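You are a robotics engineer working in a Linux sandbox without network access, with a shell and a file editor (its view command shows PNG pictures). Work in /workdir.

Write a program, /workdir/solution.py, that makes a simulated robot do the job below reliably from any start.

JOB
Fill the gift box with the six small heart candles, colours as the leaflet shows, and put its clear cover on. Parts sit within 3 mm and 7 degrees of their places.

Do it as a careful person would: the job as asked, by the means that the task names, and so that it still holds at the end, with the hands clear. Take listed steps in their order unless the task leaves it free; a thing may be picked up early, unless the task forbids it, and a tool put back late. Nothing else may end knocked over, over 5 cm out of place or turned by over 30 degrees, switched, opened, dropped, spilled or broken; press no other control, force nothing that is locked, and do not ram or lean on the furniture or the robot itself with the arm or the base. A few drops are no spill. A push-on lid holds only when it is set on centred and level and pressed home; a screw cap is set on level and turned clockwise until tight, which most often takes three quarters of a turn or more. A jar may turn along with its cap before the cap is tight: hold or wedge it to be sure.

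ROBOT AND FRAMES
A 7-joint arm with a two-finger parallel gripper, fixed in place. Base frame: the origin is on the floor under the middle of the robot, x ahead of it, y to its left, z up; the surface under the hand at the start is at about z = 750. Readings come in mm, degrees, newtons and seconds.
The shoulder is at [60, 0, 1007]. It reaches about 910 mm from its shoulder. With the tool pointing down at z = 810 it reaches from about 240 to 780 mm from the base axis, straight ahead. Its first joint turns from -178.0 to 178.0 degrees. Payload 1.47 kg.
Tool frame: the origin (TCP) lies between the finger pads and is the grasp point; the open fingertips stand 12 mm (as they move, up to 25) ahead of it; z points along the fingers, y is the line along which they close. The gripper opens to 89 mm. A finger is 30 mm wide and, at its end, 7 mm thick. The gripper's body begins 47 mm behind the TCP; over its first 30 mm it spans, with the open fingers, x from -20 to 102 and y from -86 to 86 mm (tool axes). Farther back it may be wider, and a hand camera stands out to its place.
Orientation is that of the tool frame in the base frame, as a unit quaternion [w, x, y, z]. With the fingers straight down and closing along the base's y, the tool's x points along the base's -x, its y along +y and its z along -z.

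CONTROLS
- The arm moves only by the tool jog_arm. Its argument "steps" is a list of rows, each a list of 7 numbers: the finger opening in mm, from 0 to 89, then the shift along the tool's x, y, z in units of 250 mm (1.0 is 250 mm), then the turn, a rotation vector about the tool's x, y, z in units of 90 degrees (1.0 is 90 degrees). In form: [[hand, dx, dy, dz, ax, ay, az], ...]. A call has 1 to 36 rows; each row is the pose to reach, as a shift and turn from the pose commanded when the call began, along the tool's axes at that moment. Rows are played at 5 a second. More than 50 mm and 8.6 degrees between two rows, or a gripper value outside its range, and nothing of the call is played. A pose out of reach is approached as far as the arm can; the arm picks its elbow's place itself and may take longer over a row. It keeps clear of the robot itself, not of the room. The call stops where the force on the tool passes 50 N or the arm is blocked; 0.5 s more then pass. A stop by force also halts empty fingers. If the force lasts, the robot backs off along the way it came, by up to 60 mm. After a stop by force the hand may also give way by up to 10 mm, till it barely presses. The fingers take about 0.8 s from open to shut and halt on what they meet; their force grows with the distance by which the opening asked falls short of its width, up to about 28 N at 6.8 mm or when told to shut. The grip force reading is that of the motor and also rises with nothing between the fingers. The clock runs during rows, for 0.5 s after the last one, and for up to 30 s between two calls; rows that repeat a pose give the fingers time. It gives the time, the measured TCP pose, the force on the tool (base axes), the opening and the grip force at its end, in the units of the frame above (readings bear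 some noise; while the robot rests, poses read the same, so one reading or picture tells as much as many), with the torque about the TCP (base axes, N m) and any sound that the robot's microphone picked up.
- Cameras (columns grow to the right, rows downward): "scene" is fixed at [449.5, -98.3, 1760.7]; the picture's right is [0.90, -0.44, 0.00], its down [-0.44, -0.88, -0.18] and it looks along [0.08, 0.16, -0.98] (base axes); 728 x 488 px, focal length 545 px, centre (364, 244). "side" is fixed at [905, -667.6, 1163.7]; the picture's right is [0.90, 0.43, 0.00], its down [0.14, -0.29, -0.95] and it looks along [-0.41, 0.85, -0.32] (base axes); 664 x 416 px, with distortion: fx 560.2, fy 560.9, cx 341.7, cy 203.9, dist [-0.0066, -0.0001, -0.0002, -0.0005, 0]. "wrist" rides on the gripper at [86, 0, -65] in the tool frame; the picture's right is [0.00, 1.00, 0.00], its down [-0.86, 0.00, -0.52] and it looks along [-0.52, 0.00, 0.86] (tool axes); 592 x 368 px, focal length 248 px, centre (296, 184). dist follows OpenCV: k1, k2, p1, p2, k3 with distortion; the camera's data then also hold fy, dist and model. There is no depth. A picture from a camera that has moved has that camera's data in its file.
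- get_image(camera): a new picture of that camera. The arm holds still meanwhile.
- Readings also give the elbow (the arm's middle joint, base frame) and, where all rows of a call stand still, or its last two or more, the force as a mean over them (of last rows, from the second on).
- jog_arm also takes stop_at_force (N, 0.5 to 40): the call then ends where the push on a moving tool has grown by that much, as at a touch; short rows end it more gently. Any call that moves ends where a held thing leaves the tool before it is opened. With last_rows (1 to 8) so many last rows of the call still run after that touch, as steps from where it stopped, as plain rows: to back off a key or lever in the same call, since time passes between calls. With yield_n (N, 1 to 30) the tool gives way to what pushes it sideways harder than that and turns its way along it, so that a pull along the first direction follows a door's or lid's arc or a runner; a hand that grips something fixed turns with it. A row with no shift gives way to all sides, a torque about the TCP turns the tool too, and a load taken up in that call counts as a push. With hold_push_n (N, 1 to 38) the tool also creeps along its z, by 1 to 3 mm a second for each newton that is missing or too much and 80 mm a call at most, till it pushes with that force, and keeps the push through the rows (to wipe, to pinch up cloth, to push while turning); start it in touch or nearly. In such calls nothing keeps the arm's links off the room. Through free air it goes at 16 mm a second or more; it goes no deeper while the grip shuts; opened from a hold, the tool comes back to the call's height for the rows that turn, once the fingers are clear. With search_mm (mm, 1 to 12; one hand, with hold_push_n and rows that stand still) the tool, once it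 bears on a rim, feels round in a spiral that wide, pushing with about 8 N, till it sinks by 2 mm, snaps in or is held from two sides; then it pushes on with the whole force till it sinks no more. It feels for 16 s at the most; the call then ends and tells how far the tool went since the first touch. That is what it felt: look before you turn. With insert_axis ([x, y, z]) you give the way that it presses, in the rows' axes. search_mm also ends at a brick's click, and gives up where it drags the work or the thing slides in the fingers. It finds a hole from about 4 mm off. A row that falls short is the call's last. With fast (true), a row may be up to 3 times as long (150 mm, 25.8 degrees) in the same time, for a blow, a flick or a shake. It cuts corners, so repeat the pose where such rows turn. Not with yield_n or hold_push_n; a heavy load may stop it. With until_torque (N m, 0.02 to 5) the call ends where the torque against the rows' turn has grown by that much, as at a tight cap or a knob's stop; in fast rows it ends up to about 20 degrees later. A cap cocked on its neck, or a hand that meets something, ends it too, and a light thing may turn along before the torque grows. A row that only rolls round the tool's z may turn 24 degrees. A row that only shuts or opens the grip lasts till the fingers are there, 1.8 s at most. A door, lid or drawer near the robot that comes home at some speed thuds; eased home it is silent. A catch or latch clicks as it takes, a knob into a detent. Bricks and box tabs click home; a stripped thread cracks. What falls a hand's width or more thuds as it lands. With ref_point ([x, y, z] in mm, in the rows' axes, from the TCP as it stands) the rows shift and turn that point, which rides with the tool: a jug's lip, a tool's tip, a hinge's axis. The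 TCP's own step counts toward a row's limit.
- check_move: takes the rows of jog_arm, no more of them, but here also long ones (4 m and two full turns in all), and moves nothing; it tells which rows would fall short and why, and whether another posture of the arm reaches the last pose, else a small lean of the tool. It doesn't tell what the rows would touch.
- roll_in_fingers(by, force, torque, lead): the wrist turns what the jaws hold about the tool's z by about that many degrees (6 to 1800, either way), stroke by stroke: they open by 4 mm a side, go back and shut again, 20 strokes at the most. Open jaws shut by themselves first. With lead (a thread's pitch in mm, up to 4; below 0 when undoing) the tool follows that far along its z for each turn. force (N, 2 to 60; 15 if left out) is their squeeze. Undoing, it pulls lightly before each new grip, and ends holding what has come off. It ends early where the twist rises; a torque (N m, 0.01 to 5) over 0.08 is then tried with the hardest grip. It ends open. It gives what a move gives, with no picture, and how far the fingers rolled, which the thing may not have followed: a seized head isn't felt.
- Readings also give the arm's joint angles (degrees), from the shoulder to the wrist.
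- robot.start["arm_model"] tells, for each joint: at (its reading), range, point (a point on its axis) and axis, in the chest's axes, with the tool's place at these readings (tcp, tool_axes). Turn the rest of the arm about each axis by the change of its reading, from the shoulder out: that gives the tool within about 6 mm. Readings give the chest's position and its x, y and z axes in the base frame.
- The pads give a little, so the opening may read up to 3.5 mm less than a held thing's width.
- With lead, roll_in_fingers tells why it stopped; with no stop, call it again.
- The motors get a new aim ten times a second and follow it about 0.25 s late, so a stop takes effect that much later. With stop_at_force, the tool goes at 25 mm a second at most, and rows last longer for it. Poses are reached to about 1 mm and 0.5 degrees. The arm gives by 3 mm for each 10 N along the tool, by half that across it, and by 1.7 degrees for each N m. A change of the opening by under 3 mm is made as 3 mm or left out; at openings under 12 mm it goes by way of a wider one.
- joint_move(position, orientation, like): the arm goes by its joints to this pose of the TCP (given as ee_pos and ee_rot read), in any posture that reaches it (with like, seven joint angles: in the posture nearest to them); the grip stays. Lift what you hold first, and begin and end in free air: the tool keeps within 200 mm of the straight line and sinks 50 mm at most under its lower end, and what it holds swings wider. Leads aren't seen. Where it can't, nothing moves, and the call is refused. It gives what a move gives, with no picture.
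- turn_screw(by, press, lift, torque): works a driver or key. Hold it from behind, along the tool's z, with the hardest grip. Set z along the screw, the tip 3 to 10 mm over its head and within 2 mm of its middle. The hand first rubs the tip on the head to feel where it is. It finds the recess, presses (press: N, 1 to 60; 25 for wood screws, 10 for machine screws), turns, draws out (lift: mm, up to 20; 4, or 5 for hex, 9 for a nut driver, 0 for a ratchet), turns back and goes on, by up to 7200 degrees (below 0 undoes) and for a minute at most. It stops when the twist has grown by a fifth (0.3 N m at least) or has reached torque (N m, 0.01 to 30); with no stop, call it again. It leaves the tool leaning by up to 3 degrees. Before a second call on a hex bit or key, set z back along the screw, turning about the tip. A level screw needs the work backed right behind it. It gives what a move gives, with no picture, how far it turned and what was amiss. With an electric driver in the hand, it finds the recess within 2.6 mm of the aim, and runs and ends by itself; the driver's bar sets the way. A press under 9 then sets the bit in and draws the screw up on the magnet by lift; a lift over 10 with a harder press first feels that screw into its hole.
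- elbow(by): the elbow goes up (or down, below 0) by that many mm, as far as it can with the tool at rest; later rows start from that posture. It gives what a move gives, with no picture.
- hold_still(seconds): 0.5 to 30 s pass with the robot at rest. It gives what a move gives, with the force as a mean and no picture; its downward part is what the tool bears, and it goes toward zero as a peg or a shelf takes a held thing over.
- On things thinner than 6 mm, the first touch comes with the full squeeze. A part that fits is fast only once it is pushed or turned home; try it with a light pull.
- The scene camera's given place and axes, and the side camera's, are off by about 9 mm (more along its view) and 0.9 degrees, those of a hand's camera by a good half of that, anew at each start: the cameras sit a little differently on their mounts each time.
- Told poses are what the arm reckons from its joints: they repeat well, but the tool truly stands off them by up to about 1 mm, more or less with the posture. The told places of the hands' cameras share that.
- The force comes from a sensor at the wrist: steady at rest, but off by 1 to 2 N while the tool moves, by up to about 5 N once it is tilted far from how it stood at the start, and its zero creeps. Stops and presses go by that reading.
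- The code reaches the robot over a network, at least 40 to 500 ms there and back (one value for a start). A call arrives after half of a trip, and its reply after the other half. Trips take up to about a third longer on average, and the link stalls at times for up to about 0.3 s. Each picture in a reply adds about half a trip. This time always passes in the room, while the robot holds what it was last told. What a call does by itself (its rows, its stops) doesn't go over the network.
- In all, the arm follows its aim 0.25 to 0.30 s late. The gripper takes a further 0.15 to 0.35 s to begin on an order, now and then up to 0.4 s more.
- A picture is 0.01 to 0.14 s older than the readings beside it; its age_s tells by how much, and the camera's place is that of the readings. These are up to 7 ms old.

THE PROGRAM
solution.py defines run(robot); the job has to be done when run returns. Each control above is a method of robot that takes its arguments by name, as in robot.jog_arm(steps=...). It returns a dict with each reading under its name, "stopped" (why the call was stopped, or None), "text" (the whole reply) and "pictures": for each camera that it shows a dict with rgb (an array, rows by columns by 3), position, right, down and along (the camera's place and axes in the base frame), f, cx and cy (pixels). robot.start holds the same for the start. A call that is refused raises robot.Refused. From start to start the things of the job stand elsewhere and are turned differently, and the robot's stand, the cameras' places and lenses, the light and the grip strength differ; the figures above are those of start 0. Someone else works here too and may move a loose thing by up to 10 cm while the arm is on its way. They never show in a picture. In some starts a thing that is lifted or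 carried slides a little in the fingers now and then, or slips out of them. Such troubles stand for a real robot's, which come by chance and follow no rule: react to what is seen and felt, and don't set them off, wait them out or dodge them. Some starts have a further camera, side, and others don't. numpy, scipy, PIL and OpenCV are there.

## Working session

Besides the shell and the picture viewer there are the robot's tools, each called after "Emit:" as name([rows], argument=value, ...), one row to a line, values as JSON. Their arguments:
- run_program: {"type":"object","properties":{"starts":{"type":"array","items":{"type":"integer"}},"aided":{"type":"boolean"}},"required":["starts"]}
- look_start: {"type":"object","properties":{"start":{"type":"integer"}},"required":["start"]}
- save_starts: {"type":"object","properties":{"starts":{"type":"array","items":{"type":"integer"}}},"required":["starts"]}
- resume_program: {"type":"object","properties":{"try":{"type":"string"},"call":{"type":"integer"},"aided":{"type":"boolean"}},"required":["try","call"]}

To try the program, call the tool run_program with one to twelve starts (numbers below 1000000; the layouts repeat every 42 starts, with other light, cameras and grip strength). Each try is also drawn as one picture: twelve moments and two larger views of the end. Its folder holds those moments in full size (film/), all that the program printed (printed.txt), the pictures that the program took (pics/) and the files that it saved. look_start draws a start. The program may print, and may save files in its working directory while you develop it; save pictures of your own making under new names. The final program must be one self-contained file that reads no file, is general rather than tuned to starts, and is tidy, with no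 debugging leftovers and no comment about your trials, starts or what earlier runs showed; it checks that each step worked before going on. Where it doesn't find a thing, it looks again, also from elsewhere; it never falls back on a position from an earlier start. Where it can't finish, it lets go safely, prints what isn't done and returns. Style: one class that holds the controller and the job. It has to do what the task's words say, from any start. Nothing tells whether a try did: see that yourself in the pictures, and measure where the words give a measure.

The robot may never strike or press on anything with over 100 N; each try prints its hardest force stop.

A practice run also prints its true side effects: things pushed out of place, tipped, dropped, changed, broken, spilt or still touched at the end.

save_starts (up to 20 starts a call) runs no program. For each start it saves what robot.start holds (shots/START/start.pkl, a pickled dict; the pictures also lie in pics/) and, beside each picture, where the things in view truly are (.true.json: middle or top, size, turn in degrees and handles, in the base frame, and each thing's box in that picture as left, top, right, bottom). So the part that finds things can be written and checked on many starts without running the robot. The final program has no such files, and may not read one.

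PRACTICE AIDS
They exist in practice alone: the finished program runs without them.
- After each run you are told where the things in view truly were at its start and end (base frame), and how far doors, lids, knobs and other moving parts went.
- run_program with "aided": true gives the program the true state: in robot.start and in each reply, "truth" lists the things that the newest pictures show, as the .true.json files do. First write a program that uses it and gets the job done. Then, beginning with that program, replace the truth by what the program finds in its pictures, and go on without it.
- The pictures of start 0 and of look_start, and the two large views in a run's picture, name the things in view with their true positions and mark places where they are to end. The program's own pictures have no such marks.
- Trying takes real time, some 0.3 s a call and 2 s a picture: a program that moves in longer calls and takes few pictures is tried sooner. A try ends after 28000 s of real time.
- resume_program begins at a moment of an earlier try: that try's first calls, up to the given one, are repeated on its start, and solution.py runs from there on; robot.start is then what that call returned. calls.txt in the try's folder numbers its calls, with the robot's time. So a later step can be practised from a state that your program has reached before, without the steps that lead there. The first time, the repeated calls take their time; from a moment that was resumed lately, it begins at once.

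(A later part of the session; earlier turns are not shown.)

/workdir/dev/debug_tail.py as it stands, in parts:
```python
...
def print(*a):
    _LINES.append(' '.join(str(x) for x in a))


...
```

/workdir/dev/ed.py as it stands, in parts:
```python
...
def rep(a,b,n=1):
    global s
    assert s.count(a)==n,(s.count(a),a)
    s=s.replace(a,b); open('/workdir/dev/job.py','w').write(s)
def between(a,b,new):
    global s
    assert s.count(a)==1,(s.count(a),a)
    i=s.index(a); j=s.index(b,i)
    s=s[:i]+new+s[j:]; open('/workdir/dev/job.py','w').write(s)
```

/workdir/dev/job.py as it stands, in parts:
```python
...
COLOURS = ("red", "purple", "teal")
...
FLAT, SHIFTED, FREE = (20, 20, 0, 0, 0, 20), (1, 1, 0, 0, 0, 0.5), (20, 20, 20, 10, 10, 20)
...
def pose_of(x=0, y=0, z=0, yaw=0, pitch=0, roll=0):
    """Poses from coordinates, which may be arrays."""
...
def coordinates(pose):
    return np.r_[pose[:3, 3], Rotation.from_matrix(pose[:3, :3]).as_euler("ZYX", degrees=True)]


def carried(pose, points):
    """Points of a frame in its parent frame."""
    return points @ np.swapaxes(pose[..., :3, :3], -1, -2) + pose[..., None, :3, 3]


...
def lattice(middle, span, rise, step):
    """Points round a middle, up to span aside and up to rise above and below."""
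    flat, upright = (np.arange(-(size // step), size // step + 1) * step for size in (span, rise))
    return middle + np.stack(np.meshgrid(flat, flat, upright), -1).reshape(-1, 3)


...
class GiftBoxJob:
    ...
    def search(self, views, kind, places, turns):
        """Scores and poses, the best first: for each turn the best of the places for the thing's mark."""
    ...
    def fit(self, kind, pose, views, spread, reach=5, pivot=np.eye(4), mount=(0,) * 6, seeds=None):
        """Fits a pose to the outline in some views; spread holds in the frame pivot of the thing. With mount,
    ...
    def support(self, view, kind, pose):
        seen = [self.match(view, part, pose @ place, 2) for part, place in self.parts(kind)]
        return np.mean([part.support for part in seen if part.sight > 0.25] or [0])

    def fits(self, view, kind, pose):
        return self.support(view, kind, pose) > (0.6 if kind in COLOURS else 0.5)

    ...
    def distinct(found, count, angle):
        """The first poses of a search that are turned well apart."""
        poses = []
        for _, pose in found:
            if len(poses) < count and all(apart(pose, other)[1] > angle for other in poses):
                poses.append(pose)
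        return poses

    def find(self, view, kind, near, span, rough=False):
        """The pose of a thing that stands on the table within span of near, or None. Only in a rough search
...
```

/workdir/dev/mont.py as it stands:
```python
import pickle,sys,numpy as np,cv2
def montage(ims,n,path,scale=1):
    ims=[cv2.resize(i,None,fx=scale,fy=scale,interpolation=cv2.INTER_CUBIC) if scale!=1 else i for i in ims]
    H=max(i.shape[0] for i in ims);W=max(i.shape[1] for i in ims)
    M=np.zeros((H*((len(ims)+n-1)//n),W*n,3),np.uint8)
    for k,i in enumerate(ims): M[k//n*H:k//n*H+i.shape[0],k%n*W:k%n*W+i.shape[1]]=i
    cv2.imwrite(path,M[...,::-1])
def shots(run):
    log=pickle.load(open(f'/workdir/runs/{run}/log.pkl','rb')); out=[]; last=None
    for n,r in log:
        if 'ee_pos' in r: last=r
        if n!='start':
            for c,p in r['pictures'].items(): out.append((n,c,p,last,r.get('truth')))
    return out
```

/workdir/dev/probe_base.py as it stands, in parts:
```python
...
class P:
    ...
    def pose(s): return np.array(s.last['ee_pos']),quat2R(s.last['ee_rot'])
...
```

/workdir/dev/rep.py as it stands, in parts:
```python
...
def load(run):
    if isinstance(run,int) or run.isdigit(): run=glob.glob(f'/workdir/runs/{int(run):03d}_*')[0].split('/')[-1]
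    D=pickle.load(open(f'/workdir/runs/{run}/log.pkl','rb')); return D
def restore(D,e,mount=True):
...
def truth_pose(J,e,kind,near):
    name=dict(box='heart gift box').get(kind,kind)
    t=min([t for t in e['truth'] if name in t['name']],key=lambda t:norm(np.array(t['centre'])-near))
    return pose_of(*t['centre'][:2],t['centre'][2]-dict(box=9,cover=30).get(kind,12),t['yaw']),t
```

```bash
cd /workdir/dev; sed -n 900,1400p job.py
```

```text
    def travel(self, goal):
        """Crosses to a pose, after setting right an arm that has twisted or dropped its elbow."""
        if not self.held and abs(self.state["joint angles"][2]) > 75:
            self.rise_clear()
            self.stand_by()
        outward = pose_of(yaw=self.heading(carried(self.hand, np.array([[0, 0, WRIST_LENGTH]]))[0]))
        if abs((self.state["elbow"] - self.shoulder) @ outward[:3, 1]) > 110:
            self.state = self.robot.elbow(by=200)
        self.cross(goal)

    def stand_by(self, turn=0, radius=480, roll=0):
        """Goes by the joints to a pose high over the table's front, turned aside from its middle."""
        outward = self.heading(self.middle) + turn
        spot = self.shoulder + pose_of(yaw=outward)[:3, 0] * radius
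        tool = pose_of(*spot[:2], TABLE + 270, outward + roll) @ FLIP
        turn = np.roll(Rotation.from_matrix(tool[:3, :3]).as_quat(), 1)
        self.state = self.robot.joint_move(position=tool[:3, 3].tolist(), orientation=turn.tolist(),
                                           like=[float(outward), 0.0, 0.0, 110.0, 0.0, 75.0, float(-roll)])

    def visit(self, target, distance=230, yaw=None, tilt=0):
        """Brings the wrist camera to look at a point, as near to the given yaw and tilt as it can."""
        outward = self.heading(target)
        wanted = self.unwound(self.hand)[3] if yaw is None else outward + yaw
        yaws, tilts, distances = (grid.ravel() for grid in np.meshgrid(
            outward + np.arange(-150, 151, 15), np.arange(-10, 51, 10), distance + np.array([0, 40, 80])))
        hands = pose_of(yaw=yaws, pitch=-tilts)
        aims = carried(self.lens @ self.mount, distances[:, None] * unit(np.array([0, -0.2, 1])))
        hands[:, :3, 3] = target - (hands[:, :3, :3] @ aims[..., None])[..., 0]
        terrain, load = self.terrain(self.held), self.load()
        points = self.hand_points(WIDE_OPEN) if load is None else np.vstack([self.hand_points(WIDE_OPEN), load])
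        cost = abs(yaws - wanted) / 30 + abs(tilts - tilt) / 10 + (distances - distance) / 40 + self.strain(hands)
        cost[self.headroom(terrain.roomy, hands, points) < (25 if self.calibrated else 60)] = np.inf
        for k in np.argsort(cost)[:8]:
            if np.isfinite(cost[k]) and self.route(self.hand, hands[k], terrain, WIDE_OPEN, load) is not None:
                return self.travel(hands[k])
        raise RuntimeError("there is no place to look from")

    def rise_clear(self):
        """Takes the empty hand up and in, away from the table."""
        here = self.unwound(self.hand)
        if here[2] < TABLE + 240:
            outward = self.heading(here[:3])
            spot = self.shoulder + pose_of(yaw=outward)[:3, 0] * 420
            self.cross(pose_of(*spot[:2], TABLE + 270, np.clip(here[3], outward - 120, outward + 120)))

    # ---- Surveying ----

    def survey(self, found):
        """Looks over the whole table, from one place after another, until found() holds."""
        self.rise_clear()
        for camera, *stand in (("scene", -65, 330), ("scene", 75, 330),
                               ("wrist", 0, 400, 150), ("wrist", 35, 400, 150), ("wrist", -35, 400, 150)):
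            self.stand_by(*stand)
            self.observe(camera)
            if found():
                break
        self.stand_by()

    def calibrate(self):
        """Finds how the wrist camera truly sits, from views of the box from all round."""
        views, seeds = [], []
        for along, distance, yaw, tilt in ((0, 300, 0, 30), (40, 240, -100, 0), (0, 210, 0, 0), (-40, 240, 100, 0)):
            self.visit(carried(self.box.pose, np.array([[along, 0, INSERT[2]]]))[0], distance, yaw, tilt)
            view = self.look()
            pose = self.find(view, "box", self.box.pose[:3, 3], 130, rough=True)
            if pose is None or not self.fits(view, "box", pose):
                return
            pose = self.turned_like(pose, self.box.pose)
            self.box.pose = pose_of(*pose[:2, 3], TABLE, coordinates(pose)[3])
            if self.leaflet.pose is None:
                self.leaflet.pose = self.find(view, "leaflet", self.middle, 550, rough=True)
            views.append(view)
            seeds.append(inv(view.told) @ pose)
        pose = self.fit("box", self.box.pose, views, FLAT, 4, mount=MOUNT, seeds=seeds)
        if not all(self.fits(view, "box", pose) for view in views):
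            self.mount = np.eye(4)
            return
        if sum(self.way_round(view, "box", pose) for view in views) < 0:
            pose = pose @ pose_of(yaw=180)
        self.box.pose, self.box.sure, self.calibrated = pose, True, True
        for view in views:
            self.take_in(view)

    def prepare(self):
        """Finds the parts, calibrates the wrist camera and reads the leaflet."""
        for _ in range(3):
            self.survey(lambda: self.box.pose is not None and self.leaflet.pose is not None)
            if self.box.pose is not None:
                self.calibrate()
            if self.calibrated:
                break
        else:
            raise RuntimeError("the box could not be found and measured")
        for yaw in (0, -50, 50, 0):
            if not self.pockets and self.leaflet.pose is not None:
                self.visit(carried(self.leaflet.pose, on_sheet([(0, -18)]))[0], 280, yaw, 40)
                self.observe()
            if not self.pockets and not self.leaflet.sure:
                self.survey(lambda: self.leaflet.pose is not None)
        if not self.pockets:
            raise RuntimeError("the leaflet could not be read")

    def confirm(self, thing, twist=0):
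        """Looks at a thing from near by and from several sides, until it is measured, flat or askew."""
        kind, here = thing.kind, self.unwound(self.hand)[3] - self.heading(self.hand[:3, 3])
        measured, views = [other for other in self.known(kind) if other.sure], []
        for yaw in sorted(twist + np.array([-110, 0, 110]), key=lambda yaw: abs(yaw - here)):
            self.visit(thing.pose[:3, 3] + (0, 0, 20), *((210, yaw, -10) if kind in COLOURS else (270, yaw)))
            views.append(copy(self.observe()))
            others = [other for other in self.known(kind) if not any(other is each for each in measured)]
            gaps = [norm(other.pose[:3, 3] - thing.pose[:3, 3]) for other in others]
            thing = others[np.argmin(gaps)] if min(gaps, default=np.inf) < 150 else thing
            if thing.sure:
                return
        if kind in COLOURS:
            for view in views:
                view.open = self.unclaimed(view, kind, [candle for candle in self.candles if candle.sure], 1)
        pose = None if thing is self.box else self.find_askew(views, kind, thing.pose[:3, 3])
        self.forget(thing)
        if pose is not None:
            self.enter_askew(thing, pose)

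    def locate(self, kind):
        """The measured things of a kind; those in doubt are looked at, those missing are looked for."""
        wanted = sum(pocket.kind == kind and not pocket.filled for pocket in self.pockets) or 1

        def sure():
            return [thing for thing in self.known(kind) if thing.sure]

        for attempt in range(3):
            for twist in (0, 35, -35, 0):
                doubtful = [thing for thing in self.known(kind) if not thing.sure]
                if doubtful and len(sure()) < wanted:
                    self.confirm(min(doubtful, key=lambda thing: apart(thing.pose, self.hand)[0]), twist)
            if len(sure()) >= (1 if attempt else wanted):
                return sure()
            if attempt < 2:
                self.survey(lambda: len(self.known(kind)) >= wanted)
        raise RuntimeError(f"no {self.name(kind)} could be found")

    # ---- Choosing grips ----

    @staticmethod
    def grips(kind):
        """Hand poses in a thing's frame, with their widths, their costs and what they add for a final fit."""
        if kind == "cover":
            turns = range(-135, 181, 45)
        else:
            turns = [side + aside for side in (-90, 90) for aside in range(-40, 41, 10)]
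        found = []
        for turn, tilt in product(turns, range(-20, 56, 5)):
            pose, aslant = pose_of(yaw=turn, pitch=-tilt), abs(abs(turn) - 90)
            if kind == "cover":
                width, lowest, contact = {0: 50, 45: 46, 90: 28}[aslant], COVER[2] + 2.5, np.array([0, 2.0, 0])
                cost, final = aslant / 22, np.inf if aslant == 45 else aslant / 5
            else:
                width, lowest, contact = CANDLE_WIDTH, 13 - min(abs(tilt) / 15, 1.3), pinch(turn)[0]
                cost, final = (aslant / 25) ** 2, 0.3 * (turn < 0)
            tip = fingertip(width)
            pose[:2, 3] = (contact - pose[:3, :3] @ (-np.clip(tilt / 3, -7, 7), 0, 5 - tip))[:2]
            pose[2, 3] = lowest - min((pose[:3, :3] @ (x, 0, -tip))[2] for x in (-15, 15))
            found.append((pose, width, cost + abs(tilt) / 8 + (tilt / 30) ** 2, final))
        return [np.array(column) for column in zip(*found)]

    @staticmethod
    def grips_all_round():
        """Hand poses for a candle that may lie any way, and their costs by how much of its rim the pads hold."""
        tilts, asides, depths = (grid.ravel() for grid in np.meshgrid(
            np.arange(-180, 180, 7.5), (-8, -4, 0, 4, 8), (-2, 1, 4, 8)))
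        tip, rim = fingertip(CANDLE_WIDTH), at_height(np.zeros((10, 2)), np.linspace(-9, 9, 10))
        poses = pose_of(pitch=tilts) @ pose_of(asides, 0, tip - depths)
        x, _, z = carried(inv(poses), rim).T
        share = ((abs(x) < 13) & (z > 2 - tip)).mean(0)
        poses, costs = poses[share > 0.25], (4 * (1 - share) + (8 - depths) / 4 + abs(asides) / 8)[share > 0.25]
        pinches = [(turn, *pinch(turn)) for turn in range(0, 360, 15)]
        return (np.vstack([pose_of(*middle[:2], CANDLE_HEIGHT / 2, turn) @ poses for turn, middle, _ in pinches]),
                np.concatenate([costs + offset / 4 for _, _, offset in pinches]))

    def rightings(self, grips, costs):
        """For each tilt of the hand, the best way to set down a candle that lay askew: the grip's index, the
        candle's pose on the table and the cost. One that lies upside down is first stood on its rim."""
        usable, ways = np.flatnonzero(np.isfinite(costs)), []
        fingers, body = np.vstack(self.finger_parts(CANDLE_WIDTH)), self.body_points()
        for tilt in range(-30, 61, 5) if len(usable) else ():
            hand = pose_of(pitch=-tilt)
            poses = hand @ inv(grips[usable])
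            corners = carried(poses, self.solids("red")[0])
            foot, lean = np.c_[corners.mean(1)[:, :2], corners[..., 2].min(1)], lean_of(poses)
            on_rim = 6 + abs(lean - 90) / 3 + (corners[..., 2].mean(1) - foot[:, 2]) / 2
            cost = costs[usable] + (tilt / 30) ** 2 + np.select(
                [lean < 40, abs(lean - 90) < 11, lean > 160], [lean / 8, on_rim, 40], np.inf)
            cost[foot[:, 2] > min(carried(hand, fingers)[:, 2].min() - 2, carried(hand, body)[:, 2].min() - 12)] = np.inf
            k = cost.argmin()
            ways.append((usable[k], pose_of(*-foot[k]) @ poses[k], cost[k]))
        return ways

    def resting_places(self, kind, terrain, near):
        """Free poses on the table for a thing, the nearest first."""
        spots = self.cells[::20, ::20].reshape(-1, 3)
        spots = spots[terrain.table[::20, ::20].ravel() > 0]
        spots = spots[np.argsort(norm(spots - near, axis=1))]
        poses = pose_of(*spots.T[..., None], np.arange(0, 360, 20)).reshape(-1, 4, 4)
        points = self.load_points(kind) * (1.05 if kind == "cover" else 1.6)
        taken = (terrain.roomy > 0) | (terrain.table == 0)
        return poses[~self.under(taken, poses, points)[0].any(1)][:900]

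    def options(self, thing, goal):
        """Ways to take a thing to a goal, or to rest it on the table where no grip serves both ends."""
        terrain, (grips, widths, costs, finals) = self.terrain(thing), self.grips(thing.kind)
        wide, narrow = widths.max() + 14, widths.max() + 6
        fitting = costs + finals + self.grip_cost(goal @ grips, narrow, terrain)
        final_grips, final_costs = grips[np.argsort(fitting)[:6]], np.sort(fitting)[:6]
        if thing.askew and thing is not self.cover:
            grips, costs = self.grips_all_round()
            widths = np.full(len(grips), CANDLE_WIDTH)
            ways = self.rightings(grips, costs + self.grip_cost(thing.pose @ grips, wide, terrain))
        else:
            taking = self.grip_cost(thing.pose @ grips, wide, terrain)
            ways = [(k, np.eye(4), costs[k] + taking[k]) for k in np.argsort(costs + taking)[:12]]
        found = [] if thing.askew else [(taking[k] + fitting[k], k, None) for k in np.argsort(taking + fitting)[:10]]
        if not found or found[0][0] > 6:
            rests = self.resting_places(thing.kind, terrain, thing.pose[:3, 3])
            onward = norm(rests[:, :3, 3] - thing.pose[:3, 3], axis=1) / 200 + 5
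            again = (final_costs + self.grip_cost(rests[:, None] @ final_grips, wide, terrain)).min(1)
            onward += np.minimum(again, 10) if thing.askew else again
            for k, laid, cost in ways:
                total = cost + onward + self.grip_cost(rests @ laid @ grips[k], wide, terrain)
                found += [(total[rest], k, rests[rest] @ laid) for rest in np.argsort(total)[:3]]
        return [SimpleNamespace(cost=cost, thing=thing, pose=grips[k], width=widths[k], opening=wide, rest=rest,
                                terrain=terrain) for cost, k, rest in found if np.isfinite(cost)]

    def choose(self, things, goal):
        """The best option that the arm has a way for; what lies askew comes first."""
        things = [thing for thing in things if thing.askew] or things
        options = [option for thing in things for option in self.options(thing, goal)]
        for grip in sorted(options, key=lambda option: option.cost):
            ends = [raised(end @ grip.pose, HOVER) for end in (grip.thing.pose, goal if grip.rest is None else grip.rest)]
            load = carried(inv(grip.pose), self.load_points(grip.thing.kind))
            if self.route(*ends, grip.terrain, grip.width, load) is not None:
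                if self.route(self.hand, ends[0], self.terrain(), grip.opening) is not None:
                    return grip
        raise RuntimeError("it is out of reach")

    # ---- Handling ----

    def approach(self, grip):
        """Brings the open hand over a thing; tells whether it lies there as thought."""
        thing, expected = grip.thing, grip.thing.pose
        self.opening = grip.opening
        self.travel(raised(expected @ grip.pose, HOVER))
        view = self.observe()
        if not any(other is thing and other.sure for other in self.known(thing.kind)):
            return False
        pose = self.fit(thing.kind, expected, [view], SETTLED, 4) if thing.askew else thing.pose
        if self.support(view, thing.kind, pose) < (0.3 if thing.askew else 0.5):
            self.doubt(thing)
        elif thing is not self.cover and not thing.askew and self.wick(view, thing.kind, pose) < 0:
            self.enter_askew(thing, capsized(pose))
        else:
            return within(pose, expected, 5, 8)
        return False

    def pick(self, grip):
        thing, pose = grip.thing, grip.thing.pose
        slack = 2 if thing.askew else 1
        self.shift(raised(pose @ grip.pose, 28))
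        if self.lower(pose @ grip.pose, 6) > 2.5 * slack:
            raise RuntimeError("the fingers met something on their way down")
        self.set_fingers(grip.width - 16)
        if abs(self.state["grip_width"] - grip.width) > 4 * slack:
            raise RuntimeError("the fingers did not close on it")
        if not thing.askew:
            view = self.look()
            pose = self.fit(thing.kind, pose, [view], FLAT)
            if grip.rest is None and not self.fits(view, thing.kind, pose):
                raise RuntimeError("it is not in the fingers as meant")
        thing.in_hand, self.held = inv(self.hand) @ pose, thing
        self.forget(thing)
        self.shift(raised(self.hand, 25 * slack))

    def held_pose(self, view, trust):
        """How the held thing lies in the fingers: the least change that explains the picture. trust is the
        lead that its last pose is given."""
        thing, grip = self.held, inv(self.held.in_hand)
        pivot = pose_of(*carried(grip, np.array([[0, 0, -18.0]]))[0], coordinates(grip)[3])
        poses = [view.hand @ thing.in_hand]
        for spread in (SLID, LOOSE):
            fitted = [self.fit(thing.kind, raised(poses[0], -by), [view], spread, 5, pivot) for by in (0, 5, 10)]
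            poses.append(max(fitted, key=lambda pose: self.support(view, thing.kind, pose)))
        scores = np.array([self.support(view, thing.kind, pose) for pose in poses])
        if scores.max() < 0.6:
            raise RuntimeError("it has shifted too far in the fingers")
        pose = poses[np.argmax(scores + trust * np.array([1, 0.5, 0]))]
        thing.in_hand = inv(view.hand) @ pose
        return pose

    def release(self):
        thing, self.held = self.held, None
        thing.pose = self.hand @ thing.in_hand
        self.doubt(thing)
        self.set_fingers(self.state["grip_width"] + 7)
        self.shift(raised(self.hand, HOVER))

    def put_down(self, rest):
        """Sets the held thing on the table."""
        thing = self.held
        self.travel(raised(rest, HOVER) @ inv(thing.in_hand))
        self.lower(raised(rest, -12) @ inv(thing.in_hand), 4)
        self.release()
        self.expect(thing, rest)
        self.observe()

    def insert(self, place):
        """Lines the held thing up over its place and seats it, with a nudge aside after each touch on the rim."""
        depth, touches = INSERT[2] - place.pose[2, 3], 0
        self.travel(raised(self.goal(place), depth + 18) @ inv(self.held.in_hand))
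        for _ in range(16):
            view = self.observe()
            if not self.box.sure:
                self.confirm(self.box)
                self.travel(raised(self.goal(place), depth + 18) @ inv(self.held.in_hand))
                continue
            goal = self.goal(place) @ pose_of(*NUDGES[touches])
            pose = self.held_pose(view, 0.08 if touches else 0.24)
            grasp = inv(pose) @ self.hand
            aside, angle = norm(pose[:2, 3] - goal[:2, 3]), apart(pose, goal)[1]
            if aside > 10 or angle > 10:
                self.travel(raised(goal, depth + 18) @ grasp)
            elif aside > 3 or angle > 3 or pose[2, 3] > goal[2, 3] + depth + 13:
                self.shift(raised(goal, max(pose[2, 3] - goal[2, 3], depth + 9)) @ grasp)
                self.shift(raised(goal, depth + 8) @ grasp)
            else:
                self.shift(raised(goal, depth + 4) @ grasp)
                if self.lower(raised(goal, -3) @ grasp, 3, 2) - 3 < depth / 2 - 1:
                    return self.release()
                self.shift(raised(self.hand, 8))
                touches += 1
                if touches == len(NUDGES):
                    break
        raise RuntimeError("it did not go into its place")

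    def sits(self, view, place):
        pose = self.fit(place.kind, self.goal(place), [view], FLAT, 3)
        return self.box.sure and self.fits(view, place.kind, pose) and within(pose, self.goal(place), 2.6, 6)

    def verify(self, places):
        """Looks whether the parts sit in these places; one that is not seen to counts as loose again."""
        view = self.observe()
        for yaw in (None, -70, 70, "done"):
            places = [place for place in places if not self.sits(view, place)]
            if places and yaw != "done":
                self.visit(np.mean([self.goal(place)[:3, 3] for place in places], 0), 220, yaw)
                view = self.observe()
        for place in places:
            print(f"The {self.name(place.kind)} is not seen to sit in its place.")
            place.filled = False
            self.expect(self.cover if place is self.seat else self.thing(place.kind), self.goal(place))

    def let_go(self):
        """Puts down whatever is held, on a free place if one is in reach, and lifts the open hand."""
        if self.held:
            terrain, grip = self.terrain(self.held), inv(self.held.in_hand)
            rests = self.resting_places(self.held.kind, terrain, self.hand[:3, 3])
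            cost = self.grip_cost(rests @ grip, self.state["grip_width"] + 7, terrain)
            cost += norm(rests[:, :3, 3] - self.hand[:3, 3], axis=1) / 100
            for k in np.argsort(cost)[:3]:
                with suppress(*self.troubles):
                    if self.held and np.isfinite(cost[k]):
                        self.put_down(rests[k])
        with suppress(*self.troubles):
            if self.held:
                self.lower(raised(self.hand, TABLE + 25 - self.hand[2, 3]), 4)
                self.release()
        with suppress(*self.troubles):
            self.set_fingers(max(self.state["grip_width"] + 8, self.opening))
            self.jog(self.line(raised(self.hand, max(TABLE + 120 - self.hand[2, 3], 5)), 20))

    # ---- The job ----

    def advance(self, place):
        """Takes a part one step toward its place: into it, or to where it can be gripped for it."""
        self.locate("box")
        things = self.locate(place.kind)
        for thing in things:
            if within(thing.pose, self.goal(place), 2.6, 6):
                place.filled = True
                return self.forget(thing)
        grip = self.choose(things, self.goal(place))
        if not self.approach(grip):
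            return
        self.pick(grip)
        if grip.rest is not None:
            return self.put_down(grip.rest)
        self.insert(place)
        place.filled = True
        self.verify([place])

    def fill(self, place):
        """Works on a place until its part sits there or the setbacks become too many."""
        setbacks = 0
        for _ in range(24):
            if place.filled or setbacks == 8:
                return
            try:
                self.advance(place)
            except self.troubles as trouble:
                print(f"Setback with the {self.name(place.kind)}: {trouble}")
                setbacks += 1
                self.let_go()
                for thing in self.known(place.kind):
                    if apart(thing.pose, self.hand)[0] < 250 or thing.askew:
                        self.doubt(thing)

    def work(self):
        try:
            self.prepare()
            for pocket in self.pockets:
                self.fill(pocket)
            self.verify(self.filled)
            for pocket in self.pockets:
                self.fill(pocket)
            if len(self.filled) == len(POCKETS):
                self.fill(self.seat)
        except self.troubles as trouble:
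            print(f"Stopped: {trouble}")
            self.let_go()
        with suppress(*self.troubles):
            self.rise_clear()
        if self.seat.filled:
            print("The box is filled and its cover is on.")
        else:
            print(f"Not done: {len(POCKETS) - len(self.filled)} of the candles, and the cover.")


def run(robot):
    GiftBoxJob(robot).work()
```

```bash
cd /workdir/dev; cat build.sh; cat debug_tail.py; cat rep.py; cat ed.py; cat sum.py; cat t9.py; ls ../runs
```

```text
#!/bin/bash
cd /workdir/dev
if [ "$1" = final ]; then cp job.py ../solution.py; else cat job.py debug_tail.py > ../solution.py; fi
[ "$1" = verbose ] && sed -i 's/^VERBOSE = False/VERBOSE = True/' ../solution.py
[ "$1" = drops ] && sed -i "s/^DROPS = 0/DROPS = ${2:-1}/" ../solution.py
python -c "import ast;ast.parse(open('/workdir/solution.py').read())" && wc -l ../solution.py


# ======== development wrapper (not part of the final program) ========
import pickle as _pk, time as _time, traceback as _tb, builtins as _bi
np.set_printoptions(precision=1, suppress=True, linewidth=200)
_LINES = []
VERBOSE = False
DROPS = 0


def print(*a):
    _LINES.append(' '.join(str(x) for x in a))


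class _Spy:
    def __init__(s, robot):
        s._r = robot; s.start = robot.start; s.Refused = robot.Refused; s.n = 0; s.truth = robot.start.get('truth'); s.clock = 0; s.pos = robot.start['ee_pos']
        s.known = [(t['name'], t['centre'], t['yaw']) for t in s.truth or [] if 'yaw' in t]

    def __getattr__(s, name):
        def call(**kw):
            s.n += 1
            r = getattr(s._r, name)(**kw)
            if 'truth' in r:
                s.truth = r['truth']
                if name == 'get_image':
                    for t in [t for t in s.truth if 'yaw' in t]:
                        if not any(k == t['name'] and norm(np.subtract(c, t['centre'])) < 4 and abs((y - t['yaw'] + 180) % 360 - 180) < 6 for k, c, y in s.known):
                            if sum(k == t['name'] for k, c, y in s.known) >= 1 + ('candle' in t['name']) and norm(np.subtract(t['centre'], s.pos)) > 60 and not (t['tilt'] == 0 and t['centre'][2] in (771, 785)):
                                print(f"  [{s.n}] MOVED", t['name'], t['centre'], t['yaw'], 'tilt', t['tilt'])
                            s.known.append((t['name'], t['centre'], t['yaw']))
            if 'clock' in r:
                s.clock = r['clock']; s.pos = r['ee_pos']
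                if VERBOSE or (r['stopped'] and 'as much as was asked' not in r['stopped']) or name != 'jog_arm':
                    print(f"  [{s.n}] {name} n={len(kw.get('steps', []))} t={r['clock']} pos={r['ee_pos']} w={r['grip_width']} F={r['contact_force']} q={np.round(r['joint angles']).astype(int).tolist()} {(r['stopped'] or '')[:70]}")
                for word in ('thud', 'click', 'crack', 'sound', 'heard'):
                    if word in r['text']: print('  SOUND', [l for l in r['text'].split('\n') if word in l]); break
            return r
        return call


class _Debug(GiftBoxJob):
    def __init__(s, robot):
        s.log = []; s.step = ''; s.drops = {}
        super().__init__(robot)
        s.rng = np.random.default_rng(int(abs(robot.start['ee_pos'][0]) * 10) + DROPS)

    def view_of(s, picture, wrist):
        v = super().view_of(picture, wrist); v.n = s.robot.n
        p = dict(picture); p['rgb'] = cv2.imencode('.png', np.asarray(picture['rgb']))[1]
        snap = lambda t: (t.kind, t.pose, t.sure, t.in_hand)
        s.log.append(dict(n=s.robot.n, step=s.step, picture=p, wrist=wrist, state={k: x for k, x in s.state.items() if k not in ('pictures', 'truth')},
                          truth=s.robot.truth, mount=s.mount, things=[snap(t) for t in (s.box, s.cover, s.leaflet, *s.candles)], more=[(t.askew, t.seen_from) for t in (s.box, s.cover, s.leaflet, *s.candles)],
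                          held=s.held and snap(s.held), filled=[p.filled for p in s.pockets], covered=s.seat.filled, plan=[p.kind for p in s.pockets]))
        return v

    def versus(s, kind, pose):
        c = coordinates(pose); c[2] -= TABLE
        name = dict(box='heart gift box').get(kind, kind)
        ts = [t for t in s.robot.truth or [] if name in t['name']]
        if not ts: return f"{kind}{c}"
        mid = carried(pose, np.array([[0, 0, dict(box=9.5, cover=30).get(kind, 12)]]))[0]
        t = min(ts, key=lambda t: norm(mid - t['centre']))
        return f"{kind}{c} err{mid - t['centre']} yaw{(c[3] - t['yaw'] + 180) % 360 - 180:.1f} tilt{t['tilt']}"

    def calibrate(s):
        super().calibrate()
        print('CAL', s.calibrated, np.round(coordinates(s.mount), 2).tolist(), s.versus('box', s.box.pose), 'leaflet', s.leaflet.sure, s.leaflet.pose is not None and coordinates(s.leaflet.pose))
        for t in (s.cover, *s.candles):
            if t.pose is not None: print('   ', t.sure, s.versus(t.kind, t.pose))

    def survey(s, found):
        print(f'[{s.robot.n}] SURVEY' if s.calibrated else 'survey'); return super().survey(found)

    def confirm(s, thing, *a):
        n = len(s.log); step, s.step = s.step, 'confirm'; super().confirm(thing, *a); s.step = step
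        print(f'  [{s.robot.n}] confirm', len(s.log) - n, 'sure' if thing.sure else 'other', s.versus(thing.kind, thing.pose))

    def find_askew(s, views, kind, near):
        t = _time.process_time(); p = super().find_askew(views, kind, near)
        print(f'  EXAMINE {[v.n for v in views]} near {near[:2]}', p is not None and (s.versus(kind, p), f'lean {lean_of(p):.0f}', [round(float(s.support(v, kind, p)), 2) for v in views]), f'{_time.process_time() - t:.1f}s')
        return p

    def choose(s, things, goal):
        t = _time.process_time(); g = super().choose(things, goal)
        print(f'[{s.robot.n}] CHOOSE', g.thing.kind, coordinates(g.thing.pose)[[0, 1, 3]], 'grip', coordinates(g.pose)[2:5], 'stage', None if g.rest is None else coordinates(g.rest)[[0, 1, 3]], f'{_time.process_time() - t:.1f}s')
        return g

    def pick(s, grip):
        s.step = 'pick'; print('  hover', s.versus(grip.thing.kind, grip.thing.pose))
        super().pick(grip); print('  held w', s.state['grip_width'], 'vs plan', coordinates(grip.pose @ s.held.in_hand))

    def held_pose(s, view, trust):
        before = view.hand @ s.held.in_hand
        p = super().held_pose(view, trust); k = s.held.kind
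        print(f'  [{s.robot.n}] inhand', 'same' if np.allclose(before, p) else f'CHANGE{coordinates(inv(before) @ p)}', f'sup{s.support(view, k, before):.2f}>{s.support(view, k, p):.2f}', k, s.versus(k, p).split('err')[-1], '| box', s.versus('box', s.box.pose).split('err')[-1], f"{s.support(view, 'box', s.box.pose):.2f}")
        return p

    def lower(s, goal, *a):
        r = super().lower(goal, *a); print(f'  [{s.robot.n}] lower({s.step}) left {r:.1f}', (s.hand - goal)[:2, 3]); return r

    def insert(s, place):
        s.step = 'insert'
        key = id(place)
        if DROPS and key not in s.drops:
            # practice only: let the part fall somewhere near the end of its way, to exercise the recovery
            s.drops[key] = 1
            goal = raised(s.goal(place), 30) @ inv(s.held.in_hand)
            hands = s.route(s.hand, goal, s.terrain(s.held), s.state['grip_width'], s.load())
            rows = s.subdivide([s.unwound(h) for h in hands], 4)
            left = norm(rows[:, :2] - rows[-1, :2], axis=1); want = s.rng.uniform(0, 200 if place is s.seat else 90) if s.rng.random() < 0.75 else s.rng.uniform(0, left[0])
            j = int(np.argmax(left <= want)); k = int(np.argmin(norm(hands[:, :3, 3] - rows[j, :3], axis=1)))
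            s.run_through(list(hands[1:k]) + [pose_of(*rows[j])] if k < 2 or norm(hands[k - 1, :3, 3] - rows[j, :3]) < 48 and apart(hands[k - 1], pose_of(*rows[j]))[1] < 8.5 else list(hands[1:k + 1]))
            held, s.held = s.held, None
            s.set_fingers(s.state['grip_width'] + 12); s.held = held
            print(f'  [{s.robot.n}] INJECTED drop {want:.0f} before', coordinates(inv(s.box.pose) @ s.hand @ held.in_hand)[:4])
            s.lose()
        return super().insert(place)

    def approach(s, *a):
        s.step = 'approach'; r = super().approach(*a)
        if not r: print(f'  [{s.robot.n}] NOT THERE')
        return r

    def put_down(s, *a):
        s.step = 'put_down'; return super().put_down(*a)

    def verify(s, places):
        s.step = 'sits'; return super().verify(places)

    def sits(s, view, place):
        r = super().sits(view, place); kind = place.kind
        p = s.fit(kind, s.goal(place), [view], FLAT, 3); m = s.match(view, kind, p, 2)
        print(f'  [{s.robot.n}] SITS', r, coordinates(inv(s.goal(place)) @ p)[[0, 1, 3]], f'sup{m.support:.2f}/{m.sight:.2f}', s.versus(kind, p).split('err')[-1], 't', s.robot.clock)
        return r


def run(robot):
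    job = _Debug(_Spy(robot))
    try:
        job.work()
    except Exception:
        print(_tb.format_exc())
    finally:
        _pk.dump(dict(start={k: v for k, v in robot.start.items() if k != 'truth'}, log=job.log, table=job.table), open('log.pkl', 'wb'))
        print('calls', job.robot.n, 'clock', job.robot.clock, 'cpu', round(_time.process_time()))
        open('debug.txt', 'w').write('\n'.join(_LINES) + '\n')
        _bi.print(_LINES[-2][-300:], _LINES[-1])
import sys,pickle,glob,numpy as np,cv2
from types import SimpleNamespace
import job as JB
from job import *
from mont import montage
np.set_printoptions(precision=1,suppress=True,linewidth=200)
def load(run):
    if isinstance(run,int) or run.isdigit(): run=glob.glob(f'/workdir/runs/{int(run):03d}_*')[0].split('/')[-1]
    D=pickle.load(open(f'/workdir/runs/{run}/log.pkl','rb')); return D
def restore(D,e,mount=True):
    J=GiftBoxJob(SimpleNamespace(start=D['start'],Refused=KeyError)); J.state=e['state']; J.mount=e['mount']; J.calibrated=not np.allclose(e['mount'],np.eye(4))
    T=[J.thing(k,p) for k,p,s,h in e['things']]
    for t,x in zip(T,e['things']): t.sure=x[2]
    for t,x in zip(T,e.get('more',[])): t.askew,t.seen_from=x
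    J.box,J.cover,J.leaflet=T[:3]; J.candles=T[3:]; J.seat.filled=e['covered']; J.table=D['table'].copy()
    J.pockets=[J.place(c,x,y,POCKET_FLOOR) for c,(x,y) in zip(e['plan'] or [],POCKETS)]
    for p,f in zip(J.pockets,e['filled']): p.filled=f
    if e['held']:
        k,p,s,h=e['held']; J.held=J.cover if k=='cover' else J.thing(k,p); J.held.in_hand=h
    p=dict(e['picture']); p['rgb']=cv2.imdecode(p['rgb'],1)
    v=J.view_of(p,e['wrist']); v.rgb=p['rgb']
    return J,v
def at(D,n): return [e for e in D['log'] if e['n']==n][0]
def draw(J,v,kind,pose,K=4,size=560,base=None,reach=1,text=''):
    E=J.outline(kind,(inv(pose)@J.camera(v))[:3,3]); u=J.project(v,carried(pose,E[:,:3])); m=J.match(v,kind,pose,reach)
    c=J.project(v,carried(pose,np.array([[0,0,dict(box=19,cover=42).get(kind,12.)]])))[0]
    M=np.array([[K,0,size/2-K*c[0]],[0,K,size/2-K*c[1]]],float)
    src=v.rgb if base is None else base
    src=(src*(0.6+0.4*v.open[...,None])).astype(np.uint8)
    im=cv2.warpAffine(src,M,(size,size),flags=cv2.INTER_CUBIC)
    for p in u: cv2.circle(im,tuple(np.round(M@[*p,1]).astype(int)),1,(255,255,0),-1)
    for p in m.pixels: cv2.circle(im,tuple(np.round(M@[*p,1]).astype(int)),1,(0,255,0),-1)
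    cv2.putText(im,f'{text} sup{m.support:.2f} sight{m.sight:.2f}',(5,15),0,.5,(255,255,255))
    return im
def truth_pose(J,e,kind,near):
    name=dict(box='heart gift box').get(kind,kind)
    t=min([t for t in e['truth'] if name in t['name']],key=lambda t:norm(np.array(t['centre'])-near))
    return pose_of(*t['centre'][:2],t['centre'][2]-dict(box=9,cover=30).get(kind,12),t['yaw']),t
s=open('/workdir/dev/job.py').read()
def rep(a,b,n=1):
    global s
    assert s.count(a)==n,(s.count(a),a)
    s=s.replace(a,b); open('/workdir/dev/job.py','w').write(s)
def between(a,b,new):
    global s
    assert s.count(a)==1,(s.count(a),a)
    i=s.index(a); j=s.index(b,i)
    s=s[:i]+new+s[j:]; open('/workdir/dev/job.py','w').write(s)
import sys,glob,re
for pat in sys.argv[1:]:
  for d in sorted(glob.glob(f'/workdir/runs/{int(pat):03d}_*'),key=lambda d:int(d.split('start')[1])):
    L=open(d+'/debug.txt').read().split('\n'); L=[l for l in L if l.strip()]
    touches=sum('lower(insert)' in l and float(re.search(r'left (-?[\d.]+)',l)[1])>7 for l in L)
    print('==',d.split('/')[-1],L[-2].strip()[:100],'|',L[-1].strip(),'| rim touches',touches)
    seen=0; prev=''
    for l in L:
        seen+='SURVEY' in l
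        if seen>6: break
        if 'slipped out' in l and 'INJECTED' in prev: prev=l; continue
        prev=l
        if re.search('Setback|MOVED.*tilt [1-9]|Could|CAL False|not seen to|INJECTED|SURVEY|UNSURE|NOT THERE|SOUND|Traceback|Error|left the tool|EXAMINE|Stopped',l): print('   ',re.sub(r'small | heart candle|\.0\b|\(\x27\w+\[[^\]]*\]|near \[[^\]]*\]','',l.strip())[:150])
from rep import *
def wick(J,v,kind,pose):
    pts=lattice(np.array([0,0,CANDLE_HEIGHT+2.]),7,0,0.7); pts=pts[norm(pts[:,:2],axis=1)<7]
    u=J.project(v,carried(pose,pts)); s=J.sample(v.shades[kind],u); c=J.sample(v.image,u)
    m=np.median(c,0); dev=norm(np.log(c/m),axis=1).max()
    return np.median(s)-s.min(), 1-s.min()/np.median(s), dev, J.sample(v.open,u).min()
np.set_printoptions(precision=2)
R={}
for r in ['017_start%d'%k for k in (3,4,5,6,7,8,9,10)]+['018_start0','018_start2']:
    D=load(r)
    for e in D['log']:
        if e['step'] not in('approach','confirm','put_down') or not e['wrist']: continue
        J,v=restore(D,e)
        for t in e['truth']:
            if 'candle' in t['name'] and t['tilt'] in (0,180) and t['centre'][2]==762:
                kind=t['name'].split()[1]; p=pose_of(*t['centre'][:2],750,t['yaw']+t['tilt']); d=norm(J.camera(v)[:3,3]-p[:3,3])
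                if d>260: continue
                *w,o=wick(J,v,kind,p)
                if o<.99: continue
                R.setdefault((kind,'up' if t['tilt']==0 else 'down','near' if d<170 else 'far'),[]).append(w)
                q=p@pose_of(12,9); pts=None
                if t['tilt']==0 and (J.camera(v)[2,3]-770)/d>.85:
                    q=p@pose_of(-11,8) if (inv(p)@J.camera(v))[0,3]<0 else p@pose_of(11,8)
                    *w,o=wick(J,v,kind,q)
                    if o>.99: R.setdefault((kind,'plain','near' if d<170 else 'far'),[]).append(w)
for k in sorted(R): A=np.array(R[k]); print(k,len(A),'min',A.min(0),'p10',np.percentile(A,10,0),'p50',np.median(A,0),'p90',np.percentile(A,90,0),'max',A.max(0))
003_start22
004_start23
005_start24
006_start24
007_start24
008_start24
009_start0
009_start1
009_start2
009_start3
010_start3
011_start3
012_start0
013_start0
014_start0
015_start1
016_start0
017_start10
017_start3
017_start4
017_start5
017_start6
017_start7
017_start8
017_start9
018_start0
018_start2
019_start0
019_start2
019_start4
020_start11
020_start12
020_start13
020_start14
020_start15
020_start2
```

```bash
cd /workdir/dev; grep -h "^CAL" ../runs/01[79]_*/debug.txt ../runs/020_*/debug.txt | cut -c1-170; cat > t11.py <<'EOF'
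from rep import *
import time
runs=['017_start%d'%k for k in (3,4,5,6,7,8,9,10)]+['018_start0','020_start2','020_start11','020_start12','020_start13','020_start14','020_start15']
rng=np.random.default_rng(0)
bad=0;tot=0
for r in runs:
    D=load(r); L=[e for e in D['log'] if e['wrist'] and np.allclose(e['mount'],np.eye(4))]
    out=[]
    for e in L[:4]:
        J,v=restore(D,e)
        if J.box.pose is None: continue
        tp,t=truth_pose(J,e,'box',J.box.pose[:3,3])
        told=v.told.copy()
        row=[]
        for k in range(5):
            v.told=told if k==0 else told@pose_of(*rng.normal(0,[3,3,5,.4,.4,.4]))
            t0=time.time(); p=J.find(v,'box',J.box.pose[:3,3],130,rough=True); dt=time.time()-t0
            s=0 if p is None else J.support(v,'box',p); tot+=1; bad+=s<.75
            row.append(f'{s:.2f}')
        out.append('/'.join(row))
    print(r,*out,f'{dt:.2f}s',sep='  ')
print(bad,tot)
EOF
python t11.py
```

```text
CAL True [5.27, -3.55, 5.49, 0.05, 0.34, -0.25] box[587.1 143.6   0.  -48.3   0.    0. ] err[-0.9  0.6  0.5] yaw-0.3 tilt0 leaflet True [887.5  83.7 750.  -45.2   0.    0
CAL False [0.0, 0.0, 0.0, 0.0, 0.0, 0.0] box[669.8 141.8   0.  140.1   0.    0. ] err[-3.2  7.8  0.5] yaw-179.9 tilt0 leaflet False [1003.3   79.4  750.   -45.     0.    
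CAL False [0.0, 0.0, 0.0, 0.0, 0.0, 0.0] box[670.  141.5   0.  140.    0.    0. ] err[-3.   7.5  0.5] yaw-180.0 tilt0 leaflet False [1003.3   79.4  750.   -45.     0.    
CAL False [0.0, 0.0, 0.0, 0.0, 0.0, 0.0] box[670.1 141.    0.  140.    0.    0. ] err[-2.9  7.   0.5] yaw180.0 tilt0 leaflet False [1003.2   79.5  750.   -45.     0.     
CAL True [-0.47, 1.53, 9.6, -0.21, 0.34, -0.19] box[639.5 169.9   0.  -38.7   0.    0. ] err[ 0.5 -0.1  0.5] yaw0.3 tilt0 leaflet False [918.  106.4 750.  -44.2   0.    0
CAL False [0.0, 0.0, 0.0, 0.0, 0.0, 0.0] box[625.3  13.5   0.   43.6   0.    0. ] err[-0.7 -2.5  0.5] yaw179.6 tilt0 leaflet False [922.6  65.9 750.  -44.4   0.    0. ]
CAL True [-1.7, 3.85, 1.32, -0.01, 0.06, 0.68] box[ 623.7   14.9    0.  -136.4    0.     0. ] err[-2.3 -1.1  0.5] yaw-0.4 tilt0 leaflet True [905.9  54.6 750.  -45.    0.
CAL True [3.94, 2.42, -4.58, 0.56, -0.37, -0.44] box[675.4 211.2   0.  -43.7   0.    0. ] err[ 0.4 -0.8  0.5] yaw0.3 tilt0 leaflet False [939.2 154.2 750.  -43.8   0.    
CAL False [0.0, 0.0, 0.0, 0.0, 0.0, 0.0] box[634.5 135.4   7.5  47.9   0.7  -0.9] err[4.5 3.6 8. ] yaw179.9 tilt0 leaflet False [921.6 113.8 750.  -46.3   0.    0. ]
CAL False [0.0, 0.0, 0.0, 0.0, 0.0, 0.0] box[634.5 135.4   7.7  47.9   0.7  -0.9] err[4.4 3.6 8.2] yaw179.9 tilt0 leaflet False [921.6 113.8 750.  -46.2   0.    0. ]
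CAL False [0.0, 0.0, 0.0, 0.0, 0.0, 0.0] box[634.5 135.4   7.7  47.9   0.7  -0.9] err[4.5 3.6 8.2] yaw179.9 tilt0 leaflet False [921.6 113.8 750.  -46.2   0.    0. ]
CAL True [1.75, -3.75, 1.41, -0.26, -0.35, 0.26] box[658.3 158.1   0.  -44.2   0.    0. ] err[1.3 0.1 0.5] yaw-0.2 tilt0 leaflet False [919.5  94.6 750.  -49.1   0.    0.
CAL True [-2.36, -0.22, -0.21, -0.53, -0.28, 0.16] box[317.  577.    0.   -3.4   0.    0. ] err[1.  0.  0.5] yaw-0.4 tilt0 leaflet False [564.7 739.9 750.   -0.1   0.    
CAL True [-0.46, 9.95, 1.64, 0.31, -0.13, 0.27] box[672.9 133.5   0.  -40.2   0.    0. ] err[-0.1 -0.5  0.5] yaw-0.2 tilt0 leaflet True [960.4  77.  750.  -44.9   0.    0
017_start3  0.99/0.99/0.99/0.99/0.99  0.99/0.99/0.99/0.99/0.99  0.99/0.99/0.99/0.09/0.99  0.99/0.99/0.99/0.99/0.99  0.09s
017_start4  0.61/0.99/0.99/0.99/0.99  0.70/0.99/0.69/0.70/0.71  0.62/0.62/0.60/0.99/0.99  0.99/0.99/0.74/0.99/0.99  0.09s
017_start5  1.00/1.00/1.00/1.00/1.00  0.99/0.99/0.99/0.99/0.99  0.99/0.99/0.99/0.99/0.99  0.98/0.98/0.98/0.98/0.98  0.09s
017_start6  0.99/0.99/0.99/0.99/0.99  0.99/0.99/0.99/0.99/0.99  0.61/0.99/0.99/0.61/0.60  0.99/0.99/0.99/0.99/0.99  0.09s
017_start7  0.99/0.57/0.99/0.99/0.99  0.99/0.99/0.99/0.99/0.99  0.99/0.99/0.99/0.99/0.99  0.99/0.74/0.99/0.72/0.73  0.09s
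017_start8  0.99/0.99/0.99/0.99/0.99  0.99/0.62/0.99/0.04/0.99  0.99/0.99/0.59/0.99/0.99  0.99/0.73/0.99/0.99/0.99  0.08s
017_start9  0.99/0.99/0.99/0.99/0.99  0.99/0.99/0.99/0.99/0.99  0.99/0.99/0.99/0.99/0.99  0.99/0.99/0.99/0.99/0.99  0.10s
017_start10  0.99/0.99/0.99/0.99/0.99  0.99/0.99/0.99/0.99/0.99  0.99/0.99/0.99/0.99/0.99  0.99/0.99/0.99/0.99/0.53  0.09s
018_start0  0.99/0.99/0.99/0.99/0.50  0.70/0.99/0.99/0.99/0.99  0.53/0.99/0.56/0.99/0.51  0.99/0.99/0.99/0.99/0.70  0.09s
020_start2  0.99/0.99/0.99/0.99/0.99  0.99/0.99/0.99/0.99/0.99  0.99/0.99/0.99/0.99/0.99  0.99/0.99/0.99/0.99/0.99  0.09s
020_start11  0.97/0.97/0.97/0.97/0.97  0.98/0.98/0.98/0.98/0.98  0.99/0.99/0.60/0.99/0.99  0.10/0.99/0.26/0.99/0.99  0.09s
020_start12  0.97/0.97/0.97/0.97/0.97  0.99/0.99/0.99/0.69/0.99  0.99/0.99/0.99/0.99/0.99  0.99/0.99/0.99/0.99/0.99  0.08s
020_start13  0.14/0.98/0.01/0.98/0.98  0.20/0.98/0.03/0.98/0.98  0.21/0.98/0.98/0.06/0.00  0.09s
020_start14  0.99/0.99/0.99/0.99/0.99  0.99/0.99/0.63/0.14/0.99  0.99/0.99/0.99/0.99/0.54  0.99/0.99/0.99/0.99/0.99  0.09s
020_start15  0.98/0.98/0.98/0.98/0.98  0.99/0.99/0.99/0.99/0.99  0.99/0.99/0.50/0.99/0.99  0.99/0.98/0.99/0.99/0.99  0.09s
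43 295
```

```bash
cd /workdir/dev; python - <<'EOF'
from ed import *
between('''        poses = []
        for pose in self.distinct(found, 3 if kind in COLOURS else 1, 70):''','''    def find_askew''','''        poses, free = [], rough and view.wrist and kind == "box"
        for pose, rise in product(self.distinct(found, 3 if kind in COLOURS else 1, 70),
                                  range(-16, 17, 8) if free else [0]):
            turns = pose_of(yaw=turn * np.linspace(-1, 1, 5)) @ pose_of(yaw=yaw_of(pose))
            places = lattice(pose[:3, 3] + mark + (0, 0, rise), step + abs(rise), 0, step / 2)
            for score, pose in self.search([view], kind, places, turns)[:1]:
                if score > (0.62 if kind == "leaflet" else 0.45):
                    fitted = self.fit(kind, pose, [view], FREE, 8) if free else self.fit(kind, pose, [view], FLAT, 4)
                    poses += [fitted] if self.fits(view, kind, fitted) else [pose] if rough else []
        return max(poses, key=lambda pose: self.support(view, kind, pose), default=None)

''')
rep('''def carried(pose, points):''','''def yaw_of(pose):
    return np.degrees(np.arctan2(pose[1, 0], pose[0, 0]))


def carried(pose, points):''')
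rep("pose_of(yaw=turn * np.linspace(-1, 1, 5)) @ pose_of(yaw=yaw_of(pose))","pose_of(yaw=yaw_of(pose) + turn * np.linspace(-1, 1, 5))")
rep("TABLE, coordinates(pose)[3])","TABLE, yaw_of(pose))",2)
rep("coordinates(grip)[3])","yaw_of(grip))")
EOF
python t11.py
```

```text
017_start3  0.99/0.99/0.99/0.99/0.99  0.99/0.99/0.99/0.99/0.99  0.99/0.99/0.99/0.99/0.99  0.99/1.00/0.99/0.99/0.99  0.14s
017_start4  0.99/0.99/0.99/0.99/0.99  0.99/0.99/0.99/0.99/0.99  0.99/0.99/0.99/0.99/0.99  0.99/0.99/0.99/0.99/0.99  0.14s
017_start5  1.00/1.00/1.00/1.00/1.00  0.99/0.99/0.99/0.99/0.99  0.99/0.99/0.99/0.99/0.99  0.98/0.98/0.98/0.98/0.98  0.14s
017_start6  0.99/0.99/0.99/0.99/0.99  0.99/0.99/0.99/0.99/0.99  0.99/0.99/0.99/0.99/0.99  0.99/0.99/0.99/0.99/0.99  0.14s
017_start7  0.99/0.99/0.99/0.99/0.99  0.99/0.99/0.99/0.99/0.99  0.99/0.99/0.99/0.99/0.99  0.99/0.99/0.99/0.99/0.99  0.12s
017_start8  0.99/0.99/0.99/0.99/0.99  0.99/0.99/0.99/0.99/0.99  0.99/0.99/0.99/0.99/0.99  0.99/0.99/0.99/0.99/0.99  0.12s
017_start9  0.99/0.99/0.99/0.99/0.99  0.99/0.99/0.99/0.99/0.99  0.99/0.99/0.99/0.99/0.99  0.99/0.99/0.99/0.99/0.99  0.13s
017_start10  0.99/0.99/0.99/0.99/0.99  0.99/0.99/0.99/0.99/0.99  0.99/0.99/0.99/0.99/0.99  0.99/0.99/0.99/0.99/0.99  0.12s
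018_start0  0.99/0.99/0.99/0.99/0.99  0.99/0.99/0.99/0.99/0.99  0.99/0.99/0.99/0.99/0.99  0.99/0.99/0.99/0.99/0.99  0.13s
020_start2  0.99/0.99/0.99/0.99/0.99  0.99/0.99/0.99/0.99/0.99  0.99/0.99/0.99/0.99/0.99  0.99/0.99/0.99/0.99/0.99  0.12s
020_start11  0.97/0.97/0.97/0.97/0.97  0.98/0.98/0.98/0.98/0.98  0.99/0.99/0.99/0.99/0.99  0.99/0.99/0.99/0.99/0.99  0.13s
020_start12  0.97/0.97/0.97/0.97/0.97  0.99/0.99/0.99/0.99/0.99  0.99/0.99/0.99/0.99/0.99  0.99/0.99/0.99/0.99/0.99  0.12s
020_start13  0.98/0.98/0.98/0.98/0.98  0.98/0.98/0.98/0.98/0.98  0.98/0.98/0.98/0.98/0.98  0.13s
020_start14  0.99/0.99/0.99/0.99/0.99  0.99/0.99/0.99/0.99/0.99  0.99/0.99/0.99/0.99/0.99  0.99/0.99/0.99/0.99/0.99  0.13s
020_start15  0.98/0.98/0.98/0.98/0.98  0.99/0.99/0.99/0.99/0.99  0.99/0.99/0.99/0.99/0.99  0.99/0.99/0.99/0.99/0.99  0.13s
0 295
```

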